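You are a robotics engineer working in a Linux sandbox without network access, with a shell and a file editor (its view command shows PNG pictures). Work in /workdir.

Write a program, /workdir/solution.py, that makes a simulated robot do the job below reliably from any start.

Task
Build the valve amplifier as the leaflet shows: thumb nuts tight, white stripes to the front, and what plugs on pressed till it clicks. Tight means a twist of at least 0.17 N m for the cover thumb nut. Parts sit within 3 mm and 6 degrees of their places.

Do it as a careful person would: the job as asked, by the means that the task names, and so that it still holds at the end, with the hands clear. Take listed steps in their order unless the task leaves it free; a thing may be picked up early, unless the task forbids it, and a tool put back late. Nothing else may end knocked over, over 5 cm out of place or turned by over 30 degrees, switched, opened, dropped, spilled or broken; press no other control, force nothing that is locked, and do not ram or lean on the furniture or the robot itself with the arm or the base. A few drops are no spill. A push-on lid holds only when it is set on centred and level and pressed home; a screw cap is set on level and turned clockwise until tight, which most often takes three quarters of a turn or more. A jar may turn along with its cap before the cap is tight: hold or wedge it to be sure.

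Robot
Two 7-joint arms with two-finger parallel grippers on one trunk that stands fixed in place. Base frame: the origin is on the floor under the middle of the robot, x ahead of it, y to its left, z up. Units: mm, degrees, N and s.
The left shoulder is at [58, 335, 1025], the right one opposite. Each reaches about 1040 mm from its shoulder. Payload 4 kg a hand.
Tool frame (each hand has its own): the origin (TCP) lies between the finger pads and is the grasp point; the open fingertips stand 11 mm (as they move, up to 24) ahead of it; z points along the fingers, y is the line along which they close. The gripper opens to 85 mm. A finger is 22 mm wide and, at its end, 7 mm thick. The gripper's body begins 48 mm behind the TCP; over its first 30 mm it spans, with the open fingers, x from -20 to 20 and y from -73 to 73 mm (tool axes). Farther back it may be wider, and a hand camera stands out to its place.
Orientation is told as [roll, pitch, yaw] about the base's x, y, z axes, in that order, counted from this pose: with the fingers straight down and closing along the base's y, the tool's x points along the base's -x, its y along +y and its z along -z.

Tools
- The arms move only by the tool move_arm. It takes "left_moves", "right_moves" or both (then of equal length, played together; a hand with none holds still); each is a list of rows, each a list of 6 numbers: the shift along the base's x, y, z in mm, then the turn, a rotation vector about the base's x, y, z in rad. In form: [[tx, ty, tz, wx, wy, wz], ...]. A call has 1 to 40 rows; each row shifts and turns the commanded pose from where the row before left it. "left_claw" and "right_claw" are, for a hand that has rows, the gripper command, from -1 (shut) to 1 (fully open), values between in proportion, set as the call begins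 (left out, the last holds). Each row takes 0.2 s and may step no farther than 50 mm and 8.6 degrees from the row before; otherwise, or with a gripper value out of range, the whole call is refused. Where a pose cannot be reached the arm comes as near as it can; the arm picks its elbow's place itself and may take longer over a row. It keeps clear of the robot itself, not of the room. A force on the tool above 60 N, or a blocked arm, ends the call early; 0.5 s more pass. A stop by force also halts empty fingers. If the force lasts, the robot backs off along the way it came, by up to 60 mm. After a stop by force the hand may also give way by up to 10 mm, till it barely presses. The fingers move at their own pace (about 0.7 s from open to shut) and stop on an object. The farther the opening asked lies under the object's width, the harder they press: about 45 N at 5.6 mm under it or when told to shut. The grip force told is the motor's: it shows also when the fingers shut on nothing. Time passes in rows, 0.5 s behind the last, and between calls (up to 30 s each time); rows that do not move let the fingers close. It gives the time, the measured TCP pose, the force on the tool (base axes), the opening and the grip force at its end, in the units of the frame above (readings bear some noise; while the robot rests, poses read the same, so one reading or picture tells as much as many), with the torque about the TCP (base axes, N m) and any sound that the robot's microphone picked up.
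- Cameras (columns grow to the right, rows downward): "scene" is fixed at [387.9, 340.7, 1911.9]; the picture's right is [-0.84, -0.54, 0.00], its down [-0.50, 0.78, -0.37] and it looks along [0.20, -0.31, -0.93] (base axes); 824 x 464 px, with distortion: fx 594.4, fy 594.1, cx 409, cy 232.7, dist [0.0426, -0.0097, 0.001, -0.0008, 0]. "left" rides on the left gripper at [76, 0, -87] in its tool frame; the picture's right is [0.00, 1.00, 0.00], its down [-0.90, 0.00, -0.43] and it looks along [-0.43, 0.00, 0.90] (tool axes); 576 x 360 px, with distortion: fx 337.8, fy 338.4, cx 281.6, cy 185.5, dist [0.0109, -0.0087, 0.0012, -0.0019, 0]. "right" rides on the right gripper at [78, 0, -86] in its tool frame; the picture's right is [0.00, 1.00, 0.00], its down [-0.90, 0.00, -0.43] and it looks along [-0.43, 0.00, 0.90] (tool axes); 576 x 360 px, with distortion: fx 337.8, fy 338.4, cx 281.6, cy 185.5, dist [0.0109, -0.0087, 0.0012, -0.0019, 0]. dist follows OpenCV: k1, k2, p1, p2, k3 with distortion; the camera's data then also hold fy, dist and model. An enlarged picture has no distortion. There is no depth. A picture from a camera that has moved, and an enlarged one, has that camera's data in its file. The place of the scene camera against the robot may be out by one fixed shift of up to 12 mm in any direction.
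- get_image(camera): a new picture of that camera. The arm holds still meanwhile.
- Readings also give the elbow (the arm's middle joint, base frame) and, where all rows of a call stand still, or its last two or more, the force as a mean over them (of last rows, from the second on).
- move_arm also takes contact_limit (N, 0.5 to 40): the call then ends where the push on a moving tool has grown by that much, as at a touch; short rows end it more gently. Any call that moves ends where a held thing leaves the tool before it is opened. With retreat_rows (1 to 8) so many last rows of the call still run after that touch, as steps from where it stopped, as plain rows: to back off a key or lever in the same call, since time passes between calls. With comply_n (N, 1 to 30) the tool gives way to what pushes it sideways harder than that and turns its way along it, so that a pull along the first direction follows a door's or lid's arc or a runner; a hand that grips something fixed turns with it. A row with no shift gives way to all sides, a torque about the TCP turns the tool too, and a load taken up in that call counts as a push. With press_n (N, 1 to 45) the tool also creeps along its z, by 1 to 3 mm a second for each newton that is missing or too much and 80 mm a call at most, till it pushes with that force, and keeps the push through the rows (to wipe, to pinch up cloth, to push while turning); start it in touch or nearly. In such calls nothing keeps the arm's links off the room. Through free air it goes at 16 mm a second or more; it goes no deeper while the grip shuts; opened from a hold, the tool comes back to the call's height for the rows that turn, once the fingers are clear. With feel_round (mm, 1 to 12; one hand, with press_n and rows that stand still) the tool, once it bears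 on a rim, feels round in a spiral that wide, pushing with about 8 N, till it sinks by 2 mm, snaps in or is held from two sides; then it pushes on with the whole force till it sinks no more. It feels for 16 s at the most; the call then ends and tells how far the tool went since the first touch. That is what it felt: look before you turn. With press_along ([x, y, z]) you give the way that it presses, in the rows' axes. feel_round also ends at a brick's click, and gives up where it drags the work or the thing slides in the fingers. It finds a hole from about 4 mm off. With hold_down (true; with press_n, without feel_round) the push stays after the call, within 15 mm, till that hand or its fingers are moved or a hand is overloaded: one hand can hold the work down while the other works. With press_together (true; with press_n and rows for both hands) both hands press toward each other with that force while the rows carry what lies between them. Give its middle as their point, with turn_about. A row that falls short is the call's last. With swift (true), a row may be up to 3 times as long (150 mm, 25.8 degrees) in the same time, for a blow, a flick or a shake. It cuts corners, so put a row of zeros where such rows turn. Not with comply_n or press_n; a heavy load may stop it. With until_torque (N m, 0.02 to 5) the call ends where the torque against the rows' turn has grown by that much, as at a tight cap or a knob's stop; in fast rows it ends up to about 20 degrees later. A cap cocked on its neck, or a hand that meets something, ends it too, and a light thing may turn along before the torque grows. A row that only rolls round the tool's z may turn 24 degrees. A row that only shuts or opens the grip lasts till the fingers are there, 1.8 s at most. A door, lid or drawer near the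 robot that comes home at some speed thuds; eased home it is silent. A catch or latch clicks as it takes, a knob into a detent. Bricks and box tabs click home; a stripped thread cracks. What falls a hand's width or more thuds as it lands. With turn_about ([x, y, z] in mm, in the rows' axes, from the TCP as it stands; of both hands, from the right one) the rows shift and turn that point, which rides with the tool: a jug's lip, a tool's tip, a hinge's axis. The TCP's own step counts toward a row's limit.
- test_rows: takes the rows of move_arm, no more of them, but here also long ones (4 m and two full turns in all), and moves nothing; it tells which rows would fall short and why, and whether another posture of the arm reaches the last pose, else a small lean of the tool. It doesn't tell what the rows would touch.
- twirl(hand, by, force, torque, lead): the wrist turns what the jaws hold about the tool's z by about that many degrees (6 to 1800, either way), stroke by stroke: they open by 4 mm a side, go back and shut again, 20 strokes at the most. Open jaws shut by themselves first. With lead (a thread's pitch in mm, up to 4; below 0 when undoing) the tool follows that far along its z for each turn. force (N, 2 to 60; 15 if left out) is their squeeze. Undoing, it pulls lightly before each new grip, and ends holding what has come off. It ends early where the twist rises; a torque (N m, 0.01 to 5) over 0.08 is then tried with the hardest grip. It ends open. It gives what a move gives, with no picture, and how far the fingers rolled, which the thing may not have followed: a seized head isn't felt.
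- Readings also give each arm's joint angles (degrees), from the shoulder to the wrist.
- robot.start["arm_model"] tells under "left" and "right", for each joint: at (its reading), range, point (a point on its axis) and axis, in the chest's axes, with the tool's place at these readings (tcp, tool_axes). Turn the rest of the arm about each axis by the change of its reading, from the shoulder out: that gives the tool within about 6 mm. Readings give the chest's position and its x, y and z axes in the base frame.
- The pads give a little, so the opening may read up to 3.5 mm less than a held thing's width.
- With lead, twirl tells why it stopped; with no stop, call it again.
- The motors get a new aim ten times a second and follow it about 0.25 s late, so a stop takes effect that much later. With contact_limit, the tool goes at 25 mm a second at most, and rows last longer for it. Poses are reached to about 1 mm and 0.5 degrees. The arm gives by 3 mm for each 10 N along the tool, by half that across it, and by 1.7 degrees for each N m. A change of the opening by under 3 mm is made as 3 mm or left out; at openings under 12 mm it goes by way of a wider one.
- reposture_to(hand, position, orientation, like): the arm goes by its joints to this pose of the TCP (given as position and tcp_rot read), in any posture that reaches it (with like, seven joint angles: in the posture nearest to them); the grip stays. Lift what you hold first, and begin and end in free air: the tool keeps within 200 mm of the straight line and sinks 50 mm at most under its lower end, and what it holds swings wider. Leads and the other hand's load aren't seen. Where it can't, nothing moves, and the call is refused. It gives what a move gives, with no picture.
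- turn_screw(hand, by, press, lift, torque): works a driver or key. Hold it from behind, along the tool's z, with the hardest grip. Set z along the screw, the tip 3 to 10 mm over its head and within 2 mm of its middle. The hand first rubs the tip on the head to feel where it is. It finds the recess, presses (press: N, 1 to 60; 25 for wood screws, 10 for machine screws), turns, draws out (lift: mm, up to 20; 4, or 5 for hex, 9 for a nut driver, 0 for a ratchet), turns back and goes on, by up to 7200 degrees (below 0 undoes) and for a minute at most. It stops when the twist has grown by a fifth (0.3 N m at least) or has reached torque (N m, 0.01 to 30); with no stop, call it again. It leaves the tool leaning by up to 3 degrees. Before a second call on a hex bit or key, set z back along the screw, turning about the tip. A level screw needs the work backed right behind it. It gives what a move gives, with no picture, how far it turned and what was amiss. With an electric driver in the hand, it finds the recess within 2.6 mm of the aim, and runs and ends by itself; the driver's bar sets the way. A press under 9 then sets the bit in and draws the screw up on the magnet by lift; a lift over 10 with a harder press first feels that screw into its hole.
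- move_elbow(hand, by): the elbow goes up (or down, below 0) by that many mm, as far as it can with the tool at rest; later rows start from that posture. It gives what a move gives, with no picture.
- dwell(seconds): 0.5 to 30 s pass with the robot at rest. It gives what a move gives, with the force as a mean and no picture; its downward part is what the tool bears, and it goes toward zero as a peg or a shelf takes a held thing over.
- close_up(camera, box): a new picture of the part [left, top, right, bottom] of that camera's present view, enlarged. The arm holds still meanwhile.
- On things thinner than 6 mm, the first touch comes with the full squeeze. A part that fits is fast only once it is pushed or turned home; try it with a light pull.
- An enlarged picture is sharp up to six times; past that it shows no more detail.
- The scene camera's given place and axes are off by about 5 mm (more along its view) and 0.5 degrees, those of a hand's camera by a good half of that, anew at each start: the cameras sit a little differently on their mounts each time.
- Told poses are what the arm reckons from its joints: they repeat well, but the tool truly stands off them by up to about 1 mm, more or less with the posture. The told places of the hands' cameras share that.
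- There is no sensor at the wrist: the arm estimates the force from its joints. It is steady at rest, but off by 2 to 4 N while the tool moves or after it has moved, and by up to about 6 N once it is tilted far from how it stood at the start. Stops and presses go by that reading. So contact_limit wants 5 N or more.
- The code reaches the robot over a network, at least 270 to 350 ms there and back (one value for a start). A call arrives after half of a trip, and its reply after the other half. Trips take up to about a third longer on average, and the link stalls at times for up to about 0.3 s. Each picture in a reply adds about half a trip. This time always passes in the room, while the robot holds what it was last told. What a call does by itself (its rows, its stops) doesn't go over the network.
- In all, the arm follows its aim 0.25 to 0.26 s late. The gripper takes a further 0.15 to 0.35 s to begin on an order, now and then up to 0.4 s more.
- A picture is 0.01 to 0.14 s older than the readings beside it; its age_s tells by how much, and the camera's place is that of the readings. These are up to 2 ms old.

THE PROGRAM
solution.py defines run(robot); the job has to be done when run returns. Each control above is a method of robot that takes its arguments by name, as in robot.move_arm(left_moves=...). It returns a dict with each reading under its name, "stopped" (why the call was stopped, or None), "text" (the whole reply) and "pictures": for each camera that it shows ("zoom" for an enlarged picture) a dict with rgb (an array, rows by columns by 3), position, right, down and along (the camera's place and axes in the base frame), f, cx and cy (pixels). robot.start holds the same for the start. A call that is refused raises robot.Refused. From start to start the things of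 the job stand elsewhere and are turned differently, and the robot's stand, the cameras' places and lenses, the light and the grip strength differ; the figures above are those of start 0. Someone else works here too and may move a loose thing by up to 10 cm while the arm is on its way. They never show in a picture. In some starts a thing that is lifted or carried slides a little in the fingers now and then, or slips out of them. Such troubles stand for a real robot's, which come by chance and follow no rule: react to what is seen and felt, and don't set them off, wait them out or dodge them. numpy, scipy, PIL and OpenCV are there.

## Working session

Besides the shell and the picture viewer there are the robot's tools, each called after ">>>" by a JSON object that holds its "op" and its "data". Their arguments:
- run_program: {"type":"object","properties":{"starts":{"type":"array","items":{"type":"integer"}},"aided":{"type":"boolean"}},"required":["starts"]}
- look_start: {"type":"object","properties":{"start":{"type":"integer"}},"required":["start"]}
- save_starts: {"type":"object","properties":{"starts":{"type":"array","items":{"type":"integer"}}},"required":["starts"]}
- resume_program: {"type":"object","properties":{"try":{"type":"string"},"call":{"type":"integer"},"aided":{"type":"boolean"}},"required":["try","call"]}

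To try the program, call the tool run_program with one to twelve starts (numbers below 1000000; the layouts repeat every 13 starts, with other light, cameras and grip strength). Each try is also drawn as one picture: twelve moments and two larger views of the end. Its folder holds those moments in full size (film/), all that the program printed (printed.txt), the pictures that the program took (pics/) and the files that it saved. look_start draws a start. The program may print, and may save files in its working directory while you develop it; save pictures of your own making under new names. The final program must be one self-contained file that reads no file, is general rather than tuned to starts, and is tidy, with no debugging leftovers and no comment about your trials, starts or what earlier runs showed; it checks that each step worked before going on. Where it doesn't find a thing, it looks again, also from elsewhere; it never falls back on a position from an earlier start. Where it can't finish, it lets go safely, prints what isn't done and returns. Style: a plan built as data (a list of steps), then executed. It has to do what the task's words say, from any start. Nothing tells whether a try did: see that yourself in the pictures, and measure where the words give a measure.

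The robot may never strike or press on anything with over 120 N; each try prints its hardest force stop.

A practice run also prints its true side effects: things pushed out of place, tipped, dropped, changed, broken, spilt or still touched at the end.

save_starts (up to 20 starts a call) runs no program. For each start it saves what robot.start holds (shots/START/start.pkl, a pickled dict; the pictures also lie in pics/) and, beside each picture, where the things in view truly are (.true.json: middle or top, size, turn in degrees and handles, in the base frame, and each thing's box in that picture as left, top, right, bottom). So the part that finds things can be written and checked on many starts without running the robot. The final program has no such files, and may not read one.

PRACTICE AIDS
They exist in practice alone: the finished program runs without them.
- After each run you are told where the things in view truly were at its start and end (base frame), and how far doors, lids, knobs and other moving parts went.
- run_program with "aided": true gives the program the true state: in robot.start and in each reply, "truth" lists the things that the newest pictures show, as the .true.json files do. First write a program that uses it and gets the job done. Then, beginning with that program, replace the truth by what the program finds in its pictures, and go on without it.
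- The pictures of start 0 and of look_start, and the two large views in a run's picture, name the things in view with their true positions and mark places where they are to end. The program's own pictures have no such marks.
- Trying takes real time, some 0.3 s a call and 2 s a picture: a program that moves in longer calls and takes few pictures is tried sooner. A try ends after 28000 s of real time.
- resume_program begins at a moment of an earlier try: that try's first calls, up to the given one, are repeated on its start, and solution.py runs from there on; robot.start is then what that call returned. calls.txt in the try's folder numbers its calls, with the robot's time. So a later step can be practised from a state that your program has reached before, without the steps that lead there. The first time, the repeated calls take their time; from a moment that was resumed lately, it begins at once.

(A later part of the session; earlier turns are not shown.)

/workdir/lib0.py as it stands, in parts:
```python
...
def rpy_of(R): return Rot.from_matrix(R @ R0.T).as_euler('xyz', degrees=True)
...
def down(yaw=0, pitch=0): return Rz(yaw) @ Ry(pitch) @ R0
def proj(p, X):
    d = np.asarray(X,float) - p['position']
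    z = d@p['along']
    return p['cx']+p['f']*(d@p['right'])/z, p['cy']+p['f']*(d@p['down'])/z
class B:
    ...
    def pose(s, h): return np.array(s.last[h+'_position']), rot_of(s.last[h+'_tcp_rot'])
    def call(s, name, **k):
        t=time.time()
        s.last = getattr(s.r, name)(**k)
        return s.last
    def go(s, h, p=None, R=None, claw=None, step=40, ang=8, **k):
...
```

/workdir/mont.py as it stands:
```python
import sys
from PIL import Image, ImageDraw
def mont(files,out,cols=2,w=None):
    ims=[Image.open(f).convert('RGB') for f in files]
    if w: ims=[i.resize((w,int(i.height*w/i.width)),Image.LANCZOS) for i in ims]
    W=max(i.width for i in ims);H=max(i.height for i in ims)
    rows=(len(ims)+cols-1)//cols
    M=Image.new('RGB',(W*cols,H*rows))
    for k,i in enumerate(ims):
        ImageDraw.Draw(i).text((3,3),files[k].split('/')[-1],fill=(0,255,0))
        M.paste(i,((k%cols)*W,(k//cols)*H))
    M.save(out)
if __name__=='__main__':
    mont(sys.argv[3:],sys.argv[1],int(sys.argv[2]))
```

>>> {"op": "run_program", "data": {"starts": [7], "aided": true}}

```text
start 7: the program ran to its end; ended at 36 s after 25 calls; force stops 0; side effects: none; picture: runs/005_start7/film.png
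truly, at the start (base frame, mm): amplifier chassis middle [700.0, -20.0, 816.0], turned -90.0 degrees; transformer cover middle [647.0, -414.0, 785.0], turned 167.0 degrees; transformer cover middle [781.0, -432.0, 782.0], turned 63.0 degrees; rectifier valve middle [735.0, 335.0, 815.0], turned -65.0 degrees; power valve middle [575.0, 265.0, 808.0], turned -120.0 degrees; power valve middle [655.0, 335.0, 808.0], turned -80.0 degrees; power valve middle [655.0, 195.0, 808.0], turned -50.0 degrees; power valve middle [735.0, 265.0, 808.0], turned -105.0 degrees; driver valve middle [575.0, 195.0, 798.0], turned -125.0 degrees; driver valve middle [655.0, 265.0, 798.0], turned -70.0 degrees; filter capacitor middle [547.0, 140.0, 776.0], turned 164.0 degrees; filter capacitor middle [603.0, 472.0, 765.0], turned -88.0 degrees; cover thumb nut middle [690.0, -235.0, 768.0], turned -90.0 degrees; cover thumb nut middle [651.0, -288.0, 768.0], turned -91.0 degrees; fuse carrier middle [753.0, -339.0, 770.0], turned 105.0 degrees; pointer knob middle [731.0, -241.0, 770.0], turned 79.0 degrees
truly, at the end (base frame, mm): amplifier chassis middle [700.0, -20.0, 816.0], turned -90.0 degrees; transformer cover middle [647.0, -414.0, 785.0], turned 167.0 degrees; transformer cover middle [781.0, -432.0, 782.0], turned 63.0 degrees; rectifier valve middle [735.0, 335.0, 815.0], turned -65.0 degrees; power valve middle [575.0, 265.0, 808.0], turned -120.0 degrees; power valve middle [655.0, 335.0, 808.0], turned -80.0 degrees; power valve middle [655.0, 195.0, 808.0], turned -50.0 degrees; power valve middle [735.0, 265.0, 808.0], turned -105.0 degrees; driver valve middle [575.0, 195.0, 798.0], turned -125.0 degrees; driver valve middle [655.0, 265.0, 798.0], turned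 -70.0 degrees; filter capacitor middle [547.0, 140.0, 776.0], turned 164.0 degrees; filter capacitor middle [603.0, 472.0, 765.0], turned -88.0 degrees; cover thumb nut middle [690.0, -235.0, 768.0], turned -90.0 degrees; cover thumb nut middle [651.0, -288.0, 768.0], turned -91.0 degrees; fuse carrier middle [753.0, -339.0, 770.0], turned 105.0 degrees; pointer knob middle [731.0, -241.0, 770.0], turned 79.0 degrees
yaw': -65.0, 'tilt': 0, 'foot_top_z': [764.0, 867.0]}
{'name': 'power valve', 'centre': [575.0, 265.0, 808.0], 'size': [31.0, 31.0, 89.0], 'yaw': -120.0, 'tilt': 0, 'foot_top_z': [764.0, 853.0]}
{'name': 'power valve', 'centre': [655.0, 335.0, 808.0], 'size': [31.0, 31.0, 89.0], 'yaw': -80.0, 'tilt': 0, 'foot_top_z': [764.0, 853.0]}
{'name': 'power valve', 'centre': [655.0, 195.0, 808.0], 'size': [31.0, 31.0, 89.0], 'yaw': -50.0, 'tilt': 0, 'foot_top_z': [764.0, 853.0]}
{'name': 'power valve', 'centre': [735.0, 265.0, 808.0], 'size': [31.0, 31.0, 89.0], 'yaw': -105.0, 'tilt': 0, 'foot_top_z': [764.0, 853.0]}
{'name': 'driver valve', 'centre': [575.0, 195.0, 798.0], 'size': [31.0, 31.0, 69.0], 'yaw': -125.0, 'tilt': 0, 'foot_top_z': [764.0, 833.0]}
{'name': 'driver valve', 'centre': [655.0, 265.0, 798.0], 'size': [31.0, 31.0, 69.0], 'yaw': -70.0, 'tilt': 0, 'foot_top_z': [764.0, 833.0]}
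{'name': 'filter capacitor', 'centre': [547.0, 140.0, 776.0], 'size': [31.0, 31.0, 71.0], 'yaw': 164.0, 'tilt': 91, 'foot_top_z': [756.0, 797.0]}
{'name': 'filter capacitor', 'centre': [603.0, 472.0, 765.0], 'size': [31.0, 31.0, 71.0], 'yaw': -88.0, 'tilt': 91, 'foot_top_z': [749.0, 782.0]}
{'name': 'cover thumb nut', 'centre': [690.0, -235.0, 768.0], 'size': [24.0, 24.0, 14.0], 'yaw': -90.0, 'tilt': 0, 'foot_top_z': [761.0, 775.0]}
{'name': 'cover thumb nut', 'centre': [651.0, -288.0, 768.0], 'size': [24.0, 24.0, 14.0], 'yaw': -91.0, 'tilt': 0, 'foot_top_z': [761.0, 775.0]}
{'name': 'fuse carrier', 'centre': [753.0, -339.0, 770.0], 'size': [18.0, 18.0, 34.0], 'yaw': 105.0, 'tilt': 90, 'foot_top_z': [761.0, 779.0]}
{'name': 'pointer knob', 'centre': [731.0, -241.0, 770.0], 'size': [26.0, 26.0, 19.0], 'yaw': 79.0, 'tilt': 0, 'foot_top_z': [761.0, 780.0]}
time: 35.4
left_position: [450.2, 398.8, 1050.5]
left_tcp_rot: [0.1, 0.2, -0.4]
left_force: [0.3, 1.5, 0.7]
left_wrist_torque: [-0.3, -0.03, 0.11]
left_width: 85.1
left_grasp_force: 0.1
left_joint angles: [-55.8, 53.4, -106.9, 89.7, 52.1, 103.9, 136.1]
left_elbow: [237.1, 614.2, 1280.9]
right_position: [548.8, -139.7, 885.7]
right_tcp_rot: [0.1, -44.9, 0.0]
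right_force: [1.5, 0.1, 0.1]
right_wrist_torque: [0.05, 0.16, 0.1]
right_width: 85.1
right_grasp_force: 0.0
right_joint angles: [82.0, 49.4, 72.4, 128.8, 57.4, -25.5, 80.0]
right_elbow: [115.1, -11.0, 1293.9]
right joints allow a turn about the tool's z of: [360.0, -120.0]
chest position: [-0.1, -0.1, 1024.9]
chest axes: [[1.0, 0.0, 0.0], [0.0, 1.0, 0.0], [0.0, 0.0, 1.0]]
```

```bash
cd /workdir; R=runs/005_start7; python3 mont.py view/a.png 3 $(ls $R/pics/*zoom.png | head -6);python3 mont.py view/b.png 3 $(ls $R/pics/*zoom.png | tail -6)
```

```text
(no output)
```

View /workdir/view/a.png

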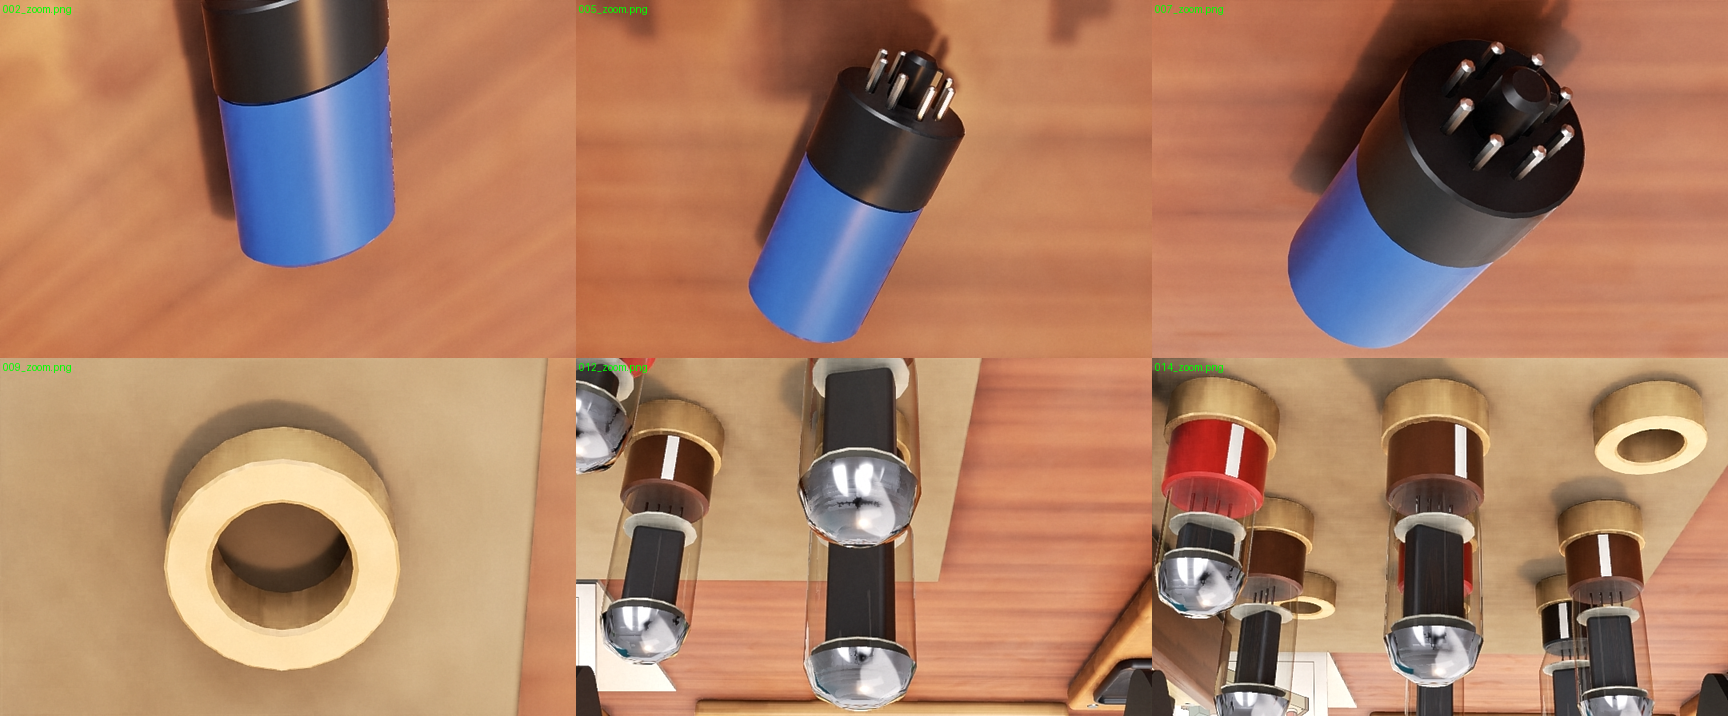

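View /workdir/view/b.png

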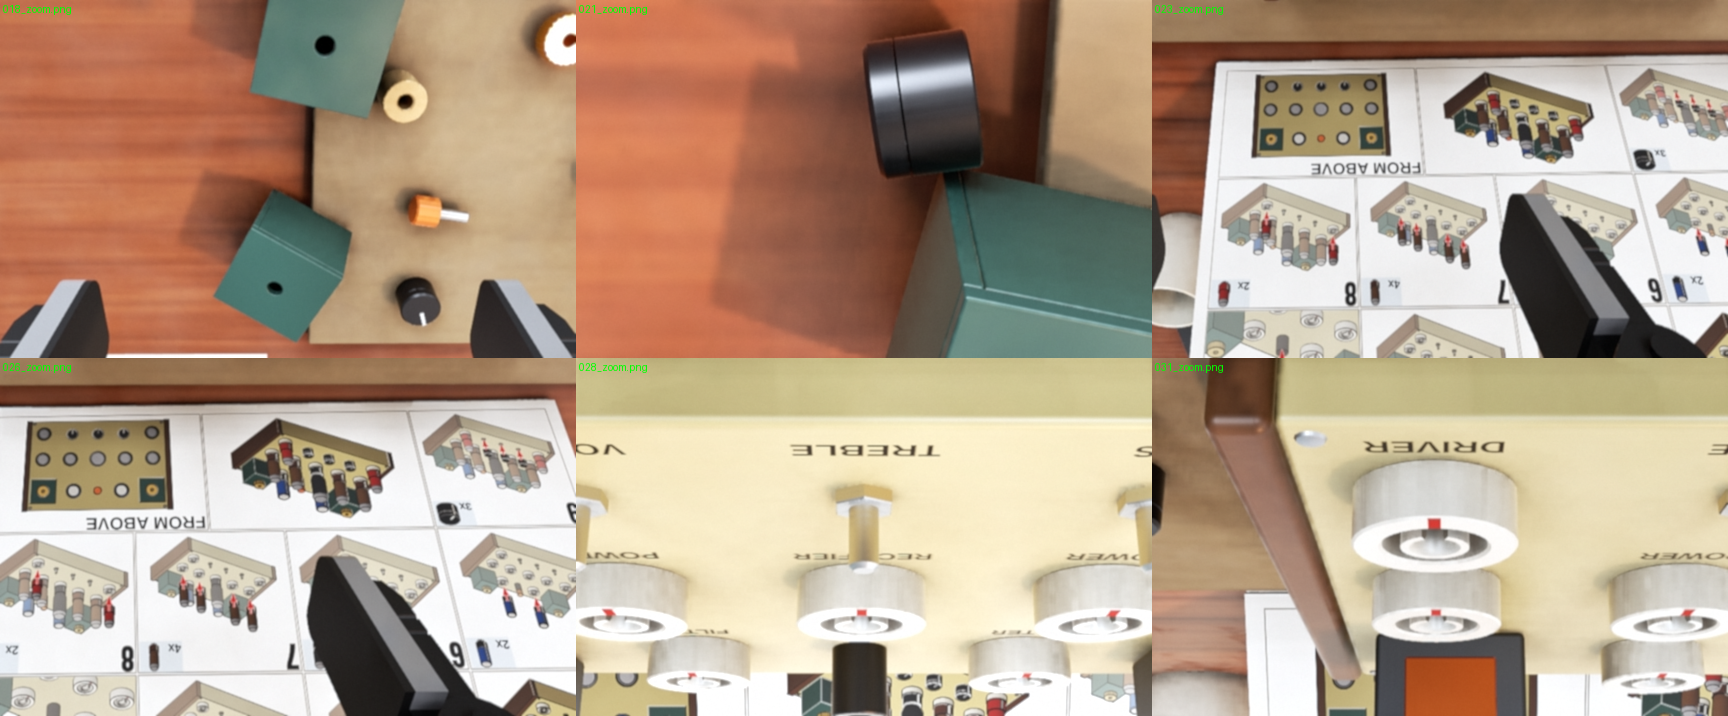

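```bash
cd /workdir; mkdir -p data; cat > solution.py <<'EOF'
exec(open('/workdir/lib0.py').read())
import os
def run(robot):
    print(os.getcwd())
    b=B(robot)
    D=[]
    def keep(tag,h,p):
        D.append(dict(tag=tag,hand=h,pic=p,pose=b.pose(h),joints=b.last[h+'_joint angles'],width=b.last[h+'_width']))
    sc=robot.start['pictures']['scene']
    b.go('left',[450,500,1100],down())
    # gripper outline
    P=np.array([720,0,1080.])
    a=(P-sc['position']);a/=np.linalg.norm(a)
    z=np.array([.5,1,0.]);z-=a*(z@a);z/=np.linalg.norm(z)
    for name,R in (('front',np.c_[-a,np.cross(z,-a),z]),('side',np.c_[np.cross(a,z),a,z]),('back',np.c_[a,np.cross(z,a),z])):
        r=b.go('right',P,R); r=b.go('right',P,R)
        print(name,r['text'])
        for claw in (1,0.1,-0.3,-1) if name!='side' else (1,-1):
            b.go('right',P,R,claw=claw); b.call('dwell',seconds=1)
            u,v=proj(sc,P-z*110)
            p=robot.close_up(camera='scene',box=[int(u-160),int(v-90),int(u+160),int(v+90)])['pictures']['zoom']
            keep(name,'right',p)
            if name!='side':
                keep(name+'_own','right',robot.get_image(camera='right')['pictures']['right'])
    pickle.dump(D,open('grip.pkl','wb'))
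EOF
```

```text
(no output)
```

>>> {"op": "run_program", "data": {"starts": [7]}}

```text
start 7: the program ran to its end; ended at 60 s after 45 calls; force stops 0; side effects: none; picture: runs/006_start7/film.png
truly, at the start (base frame, mm): amplifier chassis middle [700.0, -20.0, 816.0], turned -90.0 degrees; transformer cover middle [647.0, -414.0, 785.0], turned 167.0 degrees; transformer cover middle [781.0, -432.0, 782.0], turned 63.0 degrees; rectifier valve middle [735.0, 335.0, 815.0], turned -65.0 degrees; power valve middle [575.0, 265.0, 808.0], turned -120.0 degrees; power valve middle [655.0, 335.0, 808.0], turned -80.0 degrees; power valve middle [655.0, 195.0, 808.0], turned -50.0 degrees; power valve middle [735.0, 265.0, 808.0], turned -105.0 degrees; driver valve middle [575.0, 195.0, 798.0], turned -125.0 degrees; driver valve middle [655.0, 265.0, 798.0], turned -70.0 degrees; filter capacitor middle [547.0, 140.0, 776.0], turned 164.0 degrees; filter capacitor middle [603.0, 472.0, 765.0], turned -88.0 degrees; cover thumb nut middle [690.0, -235.0, 768.0], turned -90.0 degrees; cover thumb nut middle [651.0, -288.0, 768.0], turned -91.0 degrees; fuse carrier middle [753.0, -339.0, 770.0], turned 105.0 degrees; pointer knob middle [731.0, -241.0, 770.0], turned 79.0 degrees
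truly, at the end (base frame, mm): amplifier chassis middle [700.0, -20.0, 816.0], turned -90.0 degrees; transformer cover middle [647.0, -414.0, 785.0], turned 167.0 degrees; transformer cover middle [781.0, -432.0, 782.0], turned 63.0 degrees; rectifier valve middle [735.0, 335.0, 815.0], turned -65.0 degrees; power valve middle [575.0, 265.0, 808.0], turned -120.0 degrees; power valve middle [655.0, 335.0, 808.0], turned -80.0 degrees; power valve middle [655.0, 195.0, 808.0], turned -50.0 degrees; power valve middle [735.0, 265.0, 808.0], turned -105.0 degrees; driver valve middle [575.0, 195.0, 798.0], turned -125.0 degrees; driver valve middle [655.0, 265.0, 798.0], turned -70.0 degrees; filter capacitor middle [547.0, 140.0, 776.0], turned 164.0 degrees; filter capacitor middle [603.0, 472.0, 765.0], turned -88.0 degrees; cover thumb nut middle [690.0, -235.0, 768.0], turned -90.0 degrees; cover thumb nut middle [651.0, -288.0, 768.0], turned -91.0 degrees; fuse carrier middle [753.0, -339.0, 770.0], turned 105.0 degrees; pointer knob middle [731.0, -241.0, 770.0], turned 79.0 degrees
/workdir/runs/006_start7
front time: 8.6
left_position: [449.4, 499.0, 1099.5]
left_tcp_rot: [0.0, 0.0, -0.1]
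left_force: [-0.1, 1.0, 0.6]
left_wrist_torque: [-0.2, -0.02, 0.17]
left_width: 85.1
left_grasp_force: 0.2
left_joint angles: [-66.2, 31.5, -75.3, 77.1, 30.4, 93.5, 175.4]
left_elbow: [137.3, 529.9, 1387.0]
right_position: [719.6, 0.2, 1080.1]
right_tcp_rot: [107.7, 70.3, -7.8]
right_force: [-1.2, -0.3, 2.0]
right_wrist_torque: [-0.09, 0.13, -0.2]
right_width: 85.1
right_grasp_force: 0.1
right_joint angles: [-28.7, 81.5, -79.9, 86.3, -67.1, 18.0, 167.0]
right_elbow: [418.9, -538.9, 1093.0]
right joints allow a turn about the tool's z of: [350.0, -130.0]
chest position: [-0.1, -0.1, 1024.9]
chest axes: [[1.0, 0.0, 0.0], [0.0, 1.0, 0.0], [0.0, 0.0, 1.0]]
side time: 30.1
left_position: [449.3, 499.0, 1099.5]
left_tcp_rot: [0.0, 0.0, -0.1]
left_force: [0.0, 1.0, 0.6]
left_wrist_torque: [-0.21, 0.02, 0.16]
left_width: 85.1
left_grasp_force: 0.0
left_joint angles: [-66.2, 31.5, -75.3, 77.1, 30.4, 93.5, 175.4]
left_elbow: [137.3, 529.9, 1387.0]
right_position: [719.7, 0.1, 1079.9]
right_tcp_rot: [-96.4, 18.5, 153.5]
right_force: [0.4, -1.8, 2.0]
right_wrist_torque: [-0.08, -0.03, 0.13]
right_width: 0.0
right_grasp_force: 30.1
right_joint angles: [-27.6, 76.5, -72.3, 86.3, -78.1, 24.9, 82.4]
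right_elbow: [417.1, -527.9, 1129.0]
right joints allow a turn about the tool's z of: [260.0, -220.0]
chest position: [-0.1, -0.1, 1024.9]
chest axes: [[1.0, 0.0, 0.0], [0.0, 1.0, 0.0], [0.0, 0.0, 1.0]]
back time: 42.4
left_position: [449.3, 499.0, 1099.5]
left_tcp_rot: [0.0, 0.0, -0.1]
left_force: [0.0, 0.9, 0.8]
left_wrist_torque: [-0.21, 0.0, 0.17]
left_width: 85.1
left_grasp_force: 0.1
left_joint angles: [-66.2, 31.5, -75.3, 77.1, 30.4, 93.5, 175.4]
left_elbow: [137.3, 529.9, 1387.0]
right_position: [719.8, 0.1, 1080.2]
right_tcp_rot: [-108.6, -70.0, 172.8]
right_force: [-0.2, -1.9, 1.0]
right_wrist_torque: [0.03, -0.02, 0.19]
right_width: 0.0
right_grasp_force: 31.9
right_joint angles: [-26.1, 72.2, -65.5, 86.6, -85.4, 31.0, -4.5]
right_elbow: [414.0, -514.1, 1159.0]
right joints allow a turn about the tool's z of: [170.0, -310.0]
chest position: [-0.1, -0.1, 1024.9]
chest axes: [[1.0, 0.0, 0.0], [0.0, 1.0, 0.0], [0.0, 0.0, 1.0]]
```

```bash
cd /workdir; cat > gview.py <<'EOF'
import pickle,numpy as np,cv2
exec(open('lib0.py').read())
D=pickle.load(open('runs/006_start7/grip.pkl','rb'))
def rect(d,ax,S=2.6,zr=(-330,40),wr=(-130,130)):
    p,R=d['pose']
    zs=np.arange(zr[0],zr[1],1/S); ws=np.arange(wr[0],wr[1],1/S)
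    Z,W=np.meshgrid(zs,ws)
    X=p+Z[...,None]*R[:,2]+W[...,None]*R[:,ax]
    u,v=proj(d['pic'],X)
    im=cv2.remap(d['pic']['rgb'],u.astype('f4'),v.astype('f4'),cv2.INTER_CUBIC)
    im=(255*(im/255.)**0.6).astype('u1')
    for z in range(zr[0]+10,zr[1],20):
        x=int((z-zr[0])*S); cv2.line(im,(x,0),(x,im.shape[0]),(0,255,255) if z==0 else (0,160,0),1) if z%40==0 else None
        if z%40==0: cv2.putText(im,str(z),(x+2,12),0,.4,(255,255,0))
    for w in range(-120,121,40):
        y=int((w-wr[0])*S); cv2.line(im,(0,y),(im.shape[1],y),(0,255,255) if w==0 else (0,160,0),1); cv2.putText(im,str(w),(2,y-2),0,.4,(255,255,0))
    cv2.putText(im,f"{d['tag']} {d['width']}",(60,30),0,.6,(255,255,0))
    return im
Z=[d for d in D if 'own' not in d['tag']]
print([(d['tag'],d['width']) for d in Z])
ims=[rect(Z[4],0),rect(Z[5],0),rect(Z[6],1),rect(Z[0],1)]
cv2.imwrite('view/a.png',np.vstack([np.hstack(ims[:2]),np.hstack(ims[2:])])[...,::-1])
ims=[rect(Z[i],1,5,(-120,40),(-85,85)) for i in (6,7,8,9)]
cv2.imwrite('view/b.png',np.vstack([np.hstack(ims[:2]),np.hstack(ims[2:])])[...,::-1])
EOF
python3 gview.py
```

```text
[('front', 85.1), ('front', 47.4), ('front', 30.4), ('front', 0.0), ('side', 85.1), ('side', 0.0), ('back', 85.1), ('back', 47.4), ('back', 29.1), ('back', 0.0)]
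```

View /workdir/view/a.png

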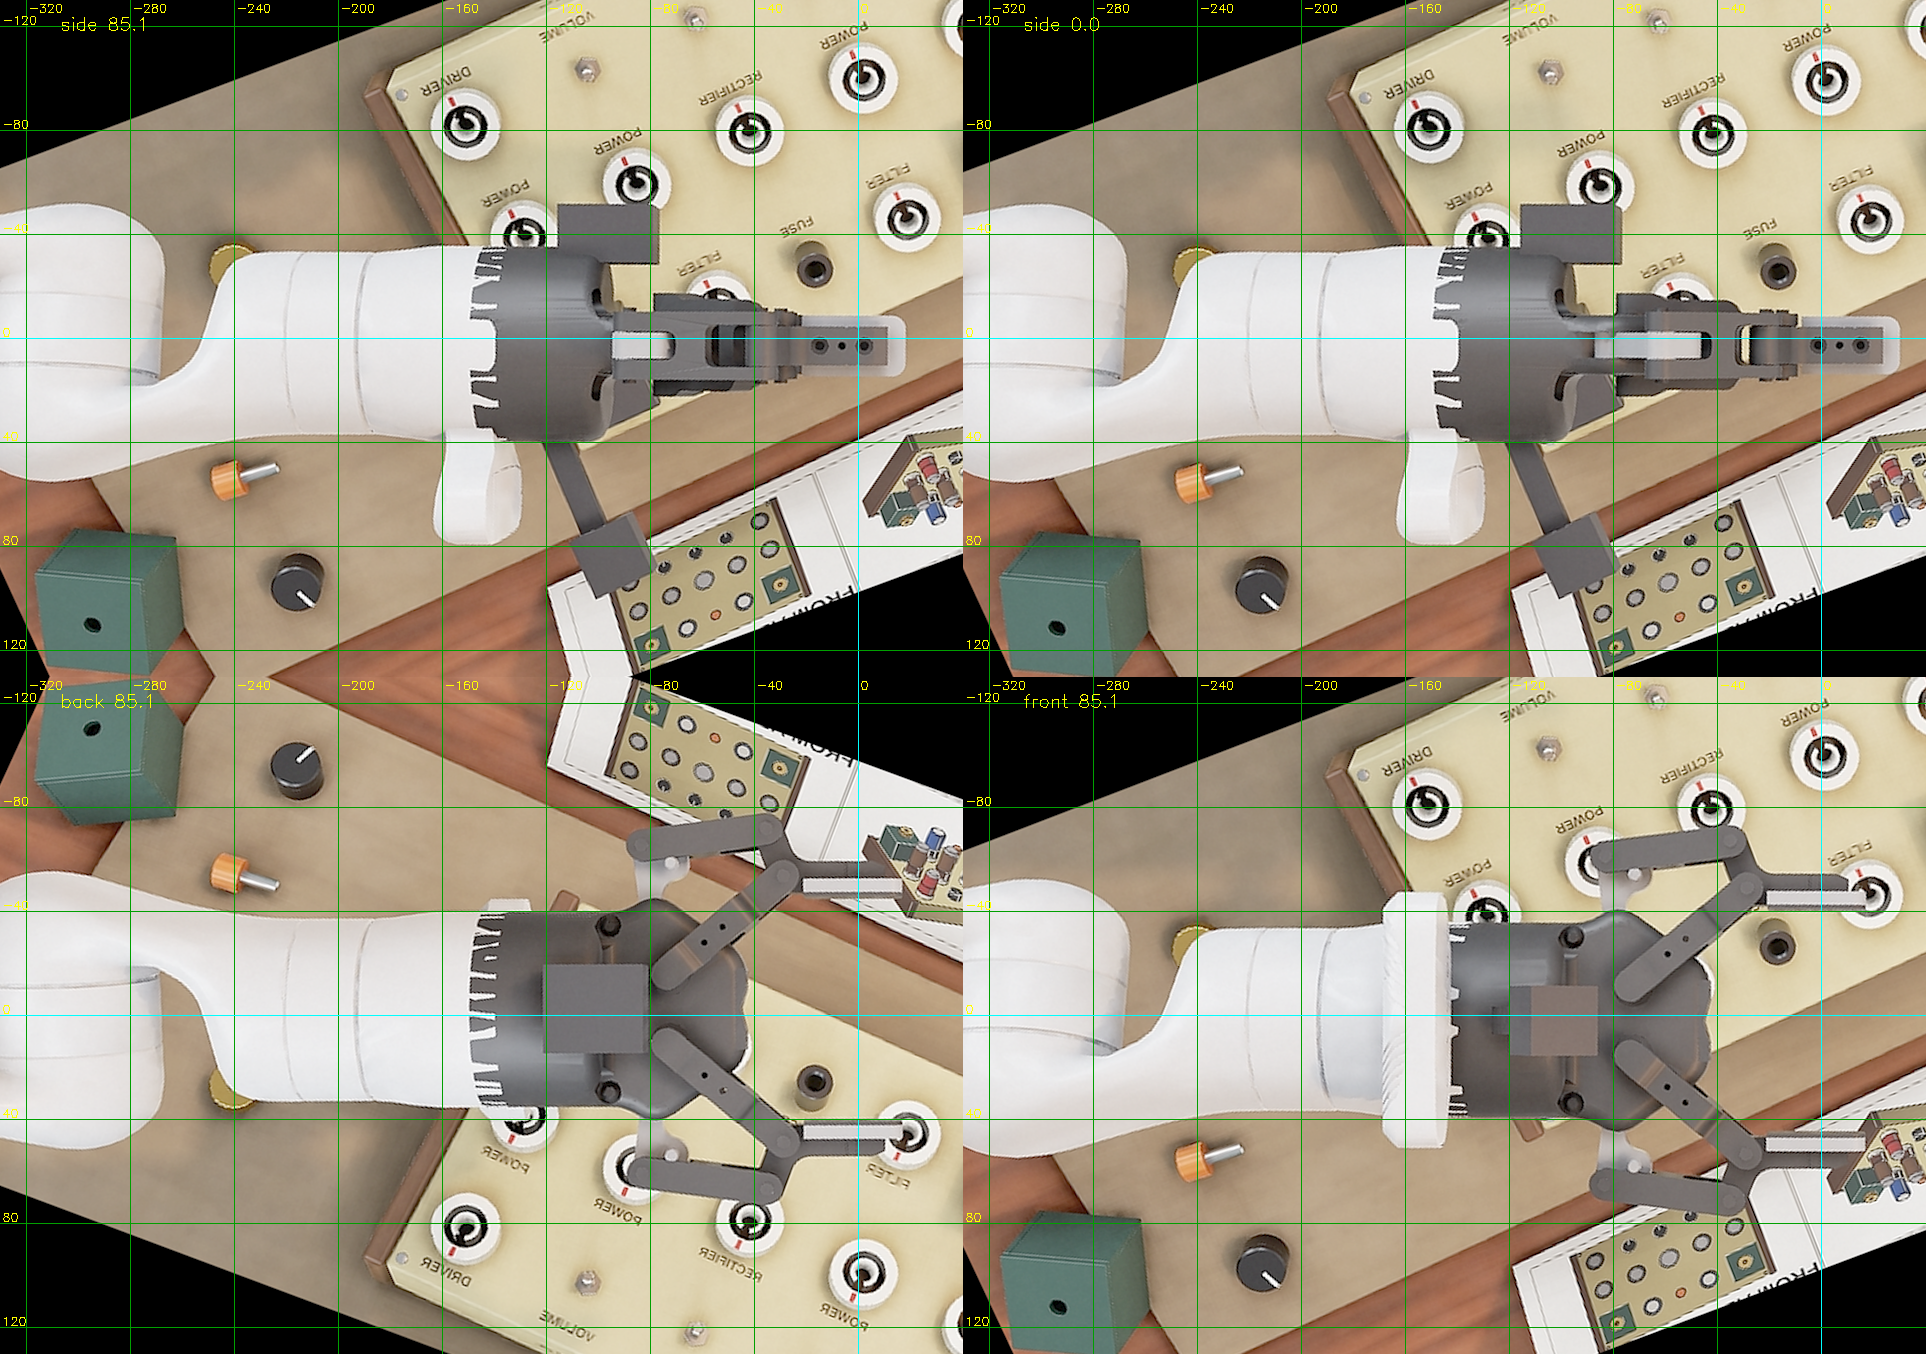

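View /workdir/view/b.png

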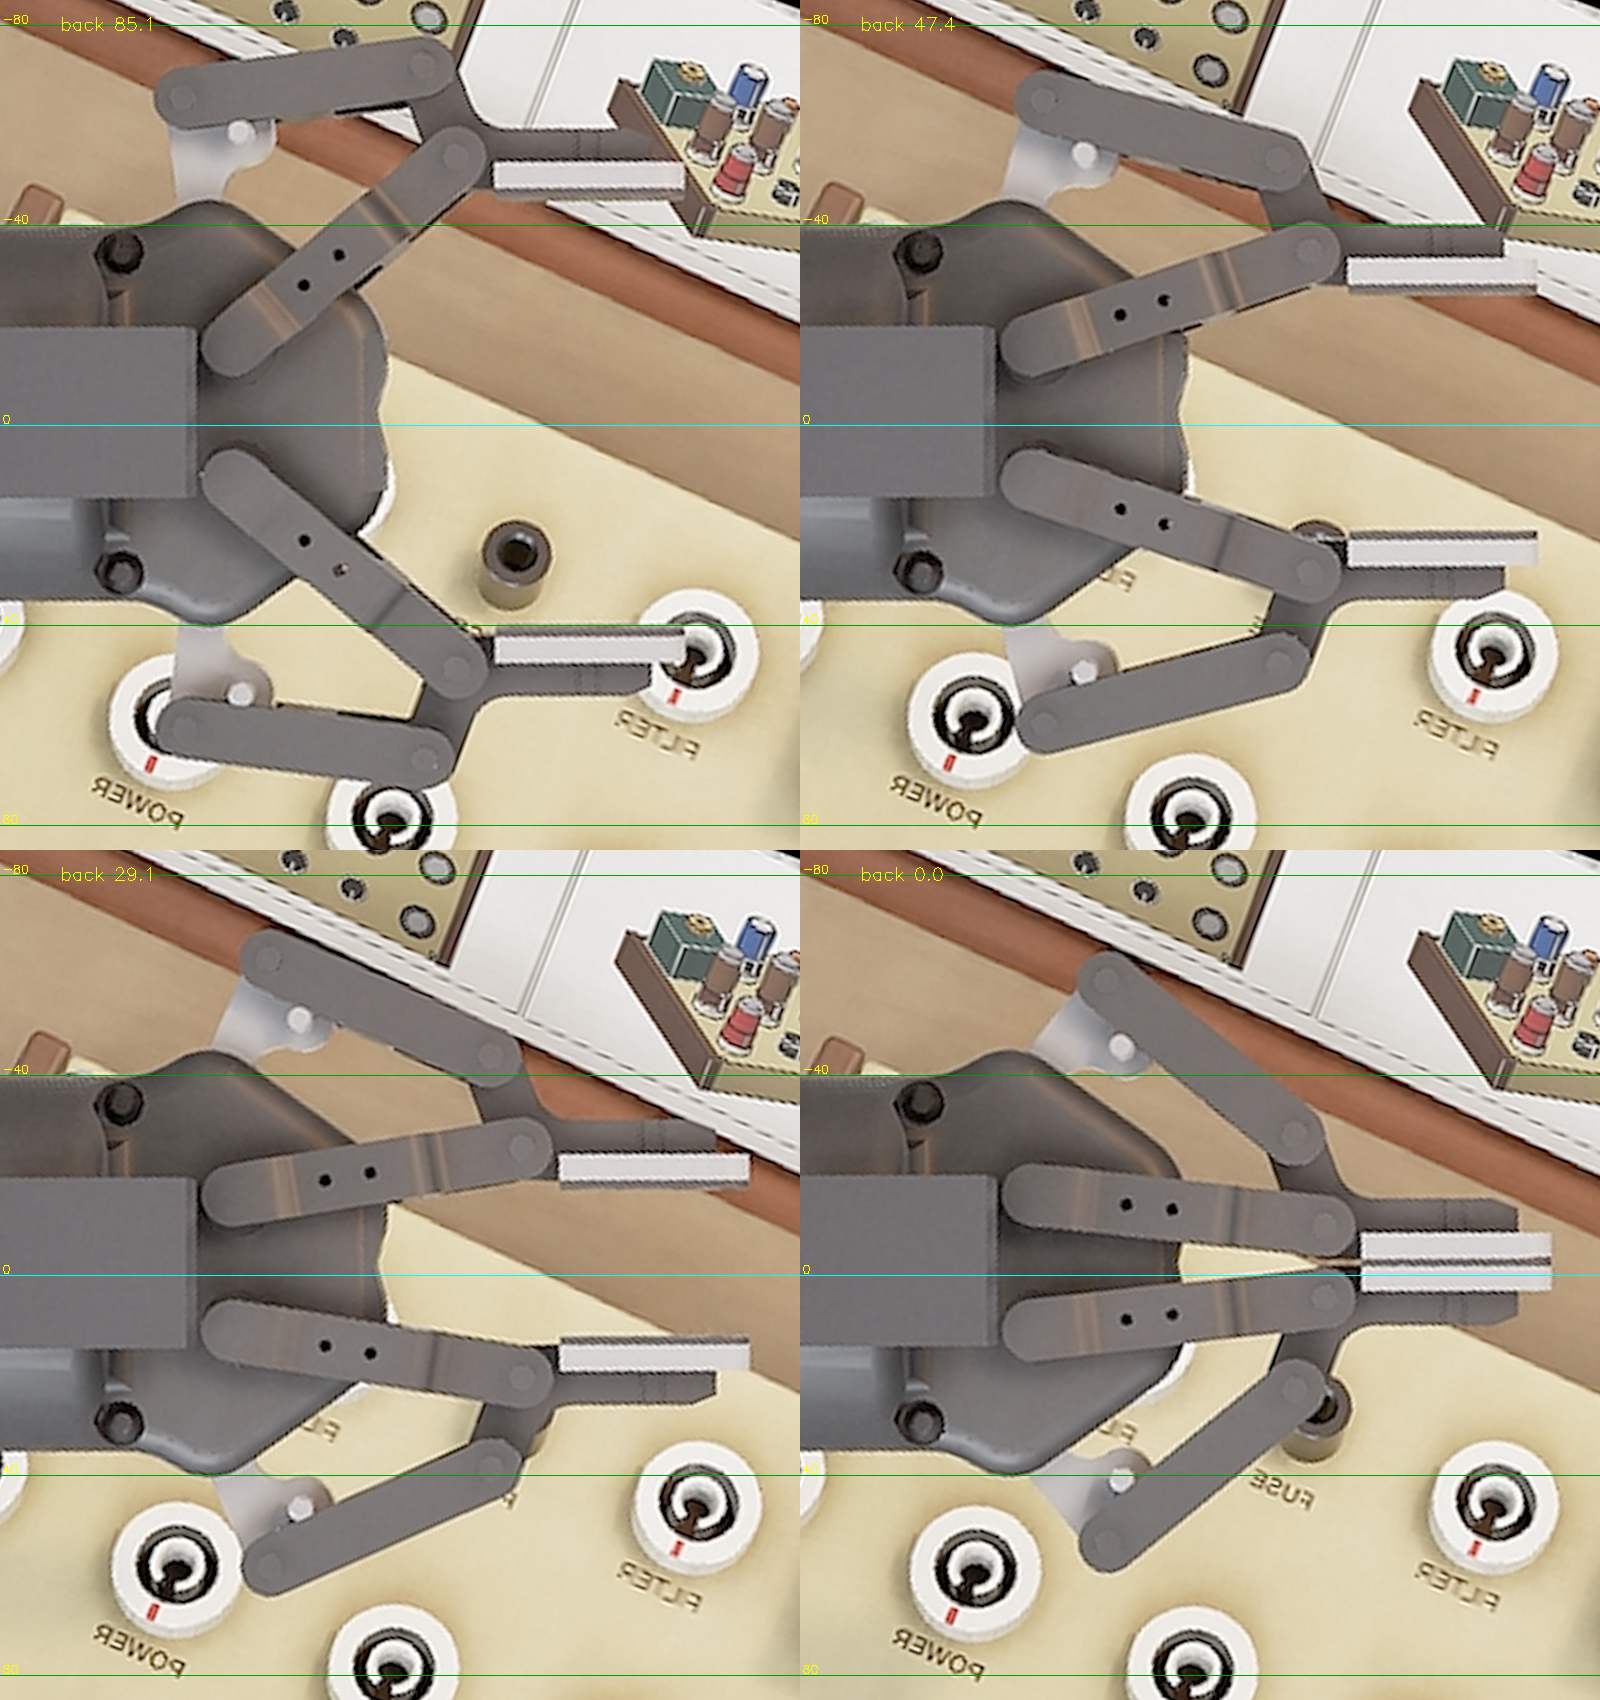

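```bash
cd /workdir; cat > solution.py <<'EOF'
exec(open('/workdir/lib0.py').read())
def run(robot):
    b=B(robot)
    D=[]
    def keep(tag,h,p):
        D.append(dict(tag=tag,hand=h,pic=p,pose=b.pose(h),joints=b.last[h+'_joint angles'],width=b.last[h+'_width']))
    def look(tag,h,X,dist,yaw=0,pitch=0,half=110,up=0):
        p=b.look(h,X,dist,yaw,pitch,half,up); keep(tag,h,p)
    for h,s,o in (('right',-1,'left'),('left',1,'right')):
        b.go(o,[450,-s*450,1100],down())
        b.go(h,[550,s*100,1050],down())
        for X,dist,yaw,pitch in (([700,-20,810],380,0,0),([680,-20,810],250,0,0),([680,-100,810],230,0,0),([680,60,810],230,0,0),([700,-20,810],300,0,20),([680,-20,810],300,0,-25),
                                 ([700,-20,810],300,-s*45,0),([700,-20,810],300,-s*90,0),([700,-20,810],320,-s*135,10),([700,-20,810],320,-s*60,10),([700,-20,810],300,s*40,0)):
            look('chassis',h,X,dist,yaw,pitch)
        b.go(h,[550,s*200,1050],down())
    look('rect','left',[735,335,815],250,-60,-25,80)
    look('rect','left',[735,335,815],250,-20,-5,80)
    look('power','left',[575,265,808],250,0,-40,70)
    look('driver','left',[575,195,798],250,0,-40,70)
    look('cap','left',[575,335,798],250,0,-40,70)
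    b.go('left',[450,450,1100],down())
    look('nut','right',[690,-303,768],230,0,-30,30)
    look('knob','right',[539,-320,770],230,0,-30,30)
    look('cover','right',[745,-277,785],230,20,-30,70)
    look('trafo','right',[770,-140,830],230,0,-30,70)
    look('holder','right',[770,-20,815],230,0,-30,40)
    look('pot','right',[630,-20,805],230,0,-30,40)
    pickle.dump(D,open('cal.pkl','wb'))
EOF
```

```text
(no output)
```

>>> {"op": "run_program", "data": {"starts": [1], "aided": true}}

```text
start 1: the program ran to its end; ended at 113 s after 73 calls; force stops 0; side effects: none; picture: runs/007_start1/film.png
truly, at the start (base frame, mm): amplifier chassis middle [700.0, -20.0, 816.0], turned -90.0 degrees; transformer cover middle [745.0, -277.0, 785.0], turned -58.0 degrees; transformer cover middle [784.0, -387.0, 785.0], turned -73.0 degrees; rectifier valve middle [735.0, 335.0, 815.0], turned -65.0 degrees; power valve middle [575.0, 265.0, 808.0], turned -120.0 degrees; power valve middle [655.0, 335.0, 808.0], turned -80.0 degrees; power valve middle [655.0, 195.0, 808.0], turned -50.0 degrees; power valve middle [735.0, 265.0, 808.0], turned -105.0 degrees; driver valve middle [575.0, 195.0, 798.0], turned -125.0 degrees; driver valve middle [655.0, 265.0, 798.0], turned -70.0 degrees; filter capacitor middle [735.0, 195.0, 799.0], turned -60.0 degrees; filter capacitor middle [575.0, 335.0, 799.0], turned -115.0 degrees; cover thumb nut middle [690.0, -235.0, 768.0], turned -90.0 degrees; cover thumb nut middle [690.0, -303.0, 768.0], turned -90.0 degrees; fuse carrier middle [813.0, -491.0, 759.0], turned 154.0 degrees; pointer knob middle [539.0, -320.0, 770.0], turned -92.0 degrees
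truly, at the end (base frame, mm): amplifier chassis middle [700.0, -20.0, 816.0], turned -90.0 degrees; transformer cover middle [745.0, -277.0, 785.0], turned -58.0 degrees; transformer cover middle [784.0, -387.0, 785.0], turned -73.0 degrees; rectifier valve middle [735.0, 335.0, 815.0], turned -65.0 degrees; power valve middle [575.0, 265.0, 808.0], turned -120.0 degrees; power valve middle [655.0, 335.0, 808.0], turned -80.0 degrees; power valve middle [655.0, 195.0, 808.0], turned -50.0 degrees; power valve middle [735.0, 265.0, 808.0], turned -105.0 degrees; driver valve middle [575.0, 195.0, 798.0], turned -125.0 degrees; driver valve middle [655.0, 265.0, 798.0], turned -70.0 degrees; filter capacitor middle [735.0, 195.0, 799.0], turned -60.0 degrees; filter capacitor middle [575.0, 335.0, 799.0], turned -115.0 degrees; cover thumb nut middle [690.0, -235.0, 768.0], turned -90.0 degrees; cover thumb nut middle [690.0, -303.0, 768.0], turned -90.0 degrees; fuse carrier middle [813.0, -491.0, 759.0], turned 154.0 degrees; pointer knob middle [539.0, -320.0, 770.0], turned -92.0 degrees
```

```bash
cd /workdir; cat > cview.py <<'EOF'
import pickle,numpy as np,cv2
exec(open('lib0.py').read())
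D=pickle.load(open('runs/007_start1/cal.pkl','rb'))
def plane(p,O,ex,ey,xr,yr,S,grid=10):
    xs=np.arange(xr[0],xr[1],1/S); ys=np.arange(yr[0],yr[1],1/S)
    A,Bm=np.meshgrid(xs,ys)
    X=np.asarray(O)+A[...,None]*np.asarray(ex)+Bm[...,None]*np.asarray(ey)
    u,v=proj(p,X)
    im=cv2.remap(p['rgb'],u.astype('f4'),v.astype('f4'),cv2.INTER_CUBIC)
    o=im.copy()
    for z in range(int(np.ceil(xr[0]/grid))*grid,xr[1],grid):
        x=int((z-xr[0])*S); cv2.line(o,(x,0),(x,im.shape[0]),(0,200,255),1); cv2.putText(im,str(z),(x+1,10),0,.3,(0,0,255));cv2.putText(o,str(z),(x+1,10),0,.3,(0,0,255))
    for w in range(int(np.ceil(yr[0]/grid))*grid,yr[1],grid):
        y=int((w-yr[0])*S); cv2.line(o,(0,y),(im.shape[1],y),(0,200,255),1); cv2.putText(im,str(w),(1,y-1),0,.3,(0,0,255));cv2.putText(o,str(w),(1,y-1),0,.3,(0,0,255))
    return cv2.addWeighted(im,.65,o,.35,0)
if __name__=='__main__':
    for i,d in enumerate(D): print(i,d['tag'],d['hand'],d['pose'][0],rpy_of(d['pose'][1]).round(0),d['pic']['f'],d['joints'])
    im=plane(D[0]['pic'],[700,-20,813],[0,-1,0],[-1,0,0],(-170,170),(-120,120),4,20)
    cv2.imwrite('view/a.png',im[...,::-1])
EOF
python3 cview.py; python3 mont.py view/b.png 3 $(ls runs/007_start1/pics/*zoom.png | tail -11)
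```

```text
0 chassis right [ 612.3  -21.2 1065.3] [ 0.  0. -0.] 551.4 [23.8, 54.8, -35.5, 19.5, 30.0, 108.9, 144.3]
1 chassis right [648.6 -19.9 949.3] [ 0. -0.  0.] 551.7 [19.4, 59.5, -35.1, 32.8, 29.7, 92.3, 142.8]
2 chassis right [ 657.3 -100.2  929.8] [-0.  0.  0.] 551.4 [9.5, 55.8, -35.7, 45.8, 29.1, 85.1, 145.7]
3 chassis right [655.9  48.7 930.1] [ 1. -0. -0.] 551.4 [31.8, 72.6, -31.2, 2.6, 30.6, 104.6, 146.6]
4 chassis right [656.4  46.4 930.9] [ 1. -0. -0.] 552.1 [31.5, 72.4, -31.3, 2.9, 30.6, 104.6, 146.8]
5 chassis right [553.4 -20.2 954.1] [  0. -25.  -0.] 551.7 [23.2, 32.1, -27.0, 90.3, 43.0, 49.5, 110.0]
6 chassis right [652.5 -54.2 989.6] [-1. -2. 41.] 551.7 [9.5, 63.7, -77.3, 35.9, 65.4, 102.0, 175.1]
7 chassis right [653.7 -54.7 990.1] [-1. -2. 42.] 551.7 [9.6, 67.2, -90.1, 35.2, 77.4, 106.4, 175.1]
8 chassis right [653.9 -54.5 989.8] [-1. -2. 43.] 551.7 [10.6, 71.4, -105.7, 35.7, 93.0, 112.1, 175.0]
9 chassis right [653.9 -54.5 990. ] [-1. -2. 43.] 551.7 [10.6, 71.4, -105.7, 35.7, 93.0, 112.1, 175.0]
10 chassis right [656.1   6.6 992.1] [  1.  -0. -32.] 551.7 [29.6, 68.9, -90.0, 1.7, 89.3, 110.4, 116.1]
11 chassis left [ 607.9  -11.8 1064.9] [ 0.  0. -0.] 551.8 [30.8, 61.0, -44.6, 4.1, 43.1, 116.0, 146.2]
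12 chassis left [649.1 -19.  948.4] [0. 0. 0.] 551.7 [24.6, 65.8, -44.7, 19.6, 40.6, 99.7, 141.6]
13 chassis left [650.6 -46.6 942. ] [-0. -0.  0.] 551.7 [32.4, 72.4, -42.3, 1.1, 42.0, 106.6, 146.4]
14 chassis left [658.1  58.2 929.3] [ 0. -0. -0.] 551.7 [12.1, 60.2, -45.5, 39.8, 38.4, 89.3, 140.9]
15 chassis left [669.5  42.3 946.3] [-0.  4.  0.] 551.8 [21.6, 69.3, -43.3, 9.6, 38.9, 107.3, 151.1]
16 chassis left [555.3 -20.3 952.4] [  0. -25.  -0.] 551.4 [22.7, 37.8, -36.1, 83.8, 49.8, 56.9, 104.6]
17 chassis left [650.3  13.1 990.9] [  1.  -3. -40.] 551.7 [15.8, 64.6, -76.2, 29.7, 66.9, 102.6, 174.9]
18 chassis left [650.9  14.  990.1] [  1.  -2. -41.] 551.4 [16.3, 68.3, -92.2, 28.3, 82.6, 107.6, 175.2]
19 chassis left [650.8  14.  990.4] [  1.  -2. -42.] 551.4 [16.7, 70.5, -102.4, 28.5, 92.5, 110.6, 175.2]
20 chassis left [650.9  14.1 990.6] [  1.  -2. -42.] 551.4 [16.7, 70.5, -102.3, 28.5, 92.5, 110.5, 175.2]
21 chassis left [654.7 -19.2 991.7] [-0. -2. -1.] 551.4 [31.1, 69.0, -94.8, 1.4, 94.9, 109.6, 148.2]
22 rect left [642.3 337.6 970.2] [ -3. -16. -38.] 757.8 [-34.7, 81.9, -122.3, 74.7, 88.1, 106.7, 175.3]
23 rect left [694.7 349.8 949. ] [ -0.  -5. -20.] 758.2 [-25.2, 73.6, -101.6, 53.6, 84.1, 104.1, 169.2]
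24 power left [462.6 264.7 893.7] [ -0. -40.  -0.] 866.3 [-35.6, 56.3, -91.4, 144.3, 107.2, 78.5, 62.9]
25 driver left [462.3 195.5 885.3] [  0. -40.   0.] 866.3 [-17.4, 56.1, -85.2, 139.7, 105.0, 83.9, 53.2]
26 cap left [464.  276.9 885.2] [  0. -40.   0.] 865.8 [-37.7, 53.1, -86.0, 145.2, 111.1, 72.3, 61.6]
27 nut right [ 610.1 -304.2  861.4] [  0. -30.  -0.] 2022.2 [-40.3, 60.9, -78.2, 112.3, 97.2, 59.6, 101.8]
28 knob right [ 459.8 -319.7  862.1] [  0. -30.   0.] 2022.2 [-50.1, 53.8, -85.5, 139.1, 101.6, 60.7, 81.4]
29 cover right [ 668.8 -304.8  879. ] [  0. -30.  20.] 866.3 [-43.6, 66.4, -82.0, 98.4, 85.9, 54.2, 141.5]
30 trafo right [ 690.7 -140.5  922.9] [ -0. -30.   0.] 866.3 [-13.2, 59.2, -74.4, 85.3, 86.6, 68.1, 107.0]
31 holder right [690.  -19.6 909.2] [ -0. -30.   0.] 1515.6 [4.2, 62.7, -69.8, 73.2, 87.3, 71.9, 103.2]
32 pot right [550.5 -19.5 897.3] [ -0. -30.   0.] 1515.6 [3.8, 56.0, -72.3, 98.6, 88.2, 73.8, 79.2]
```

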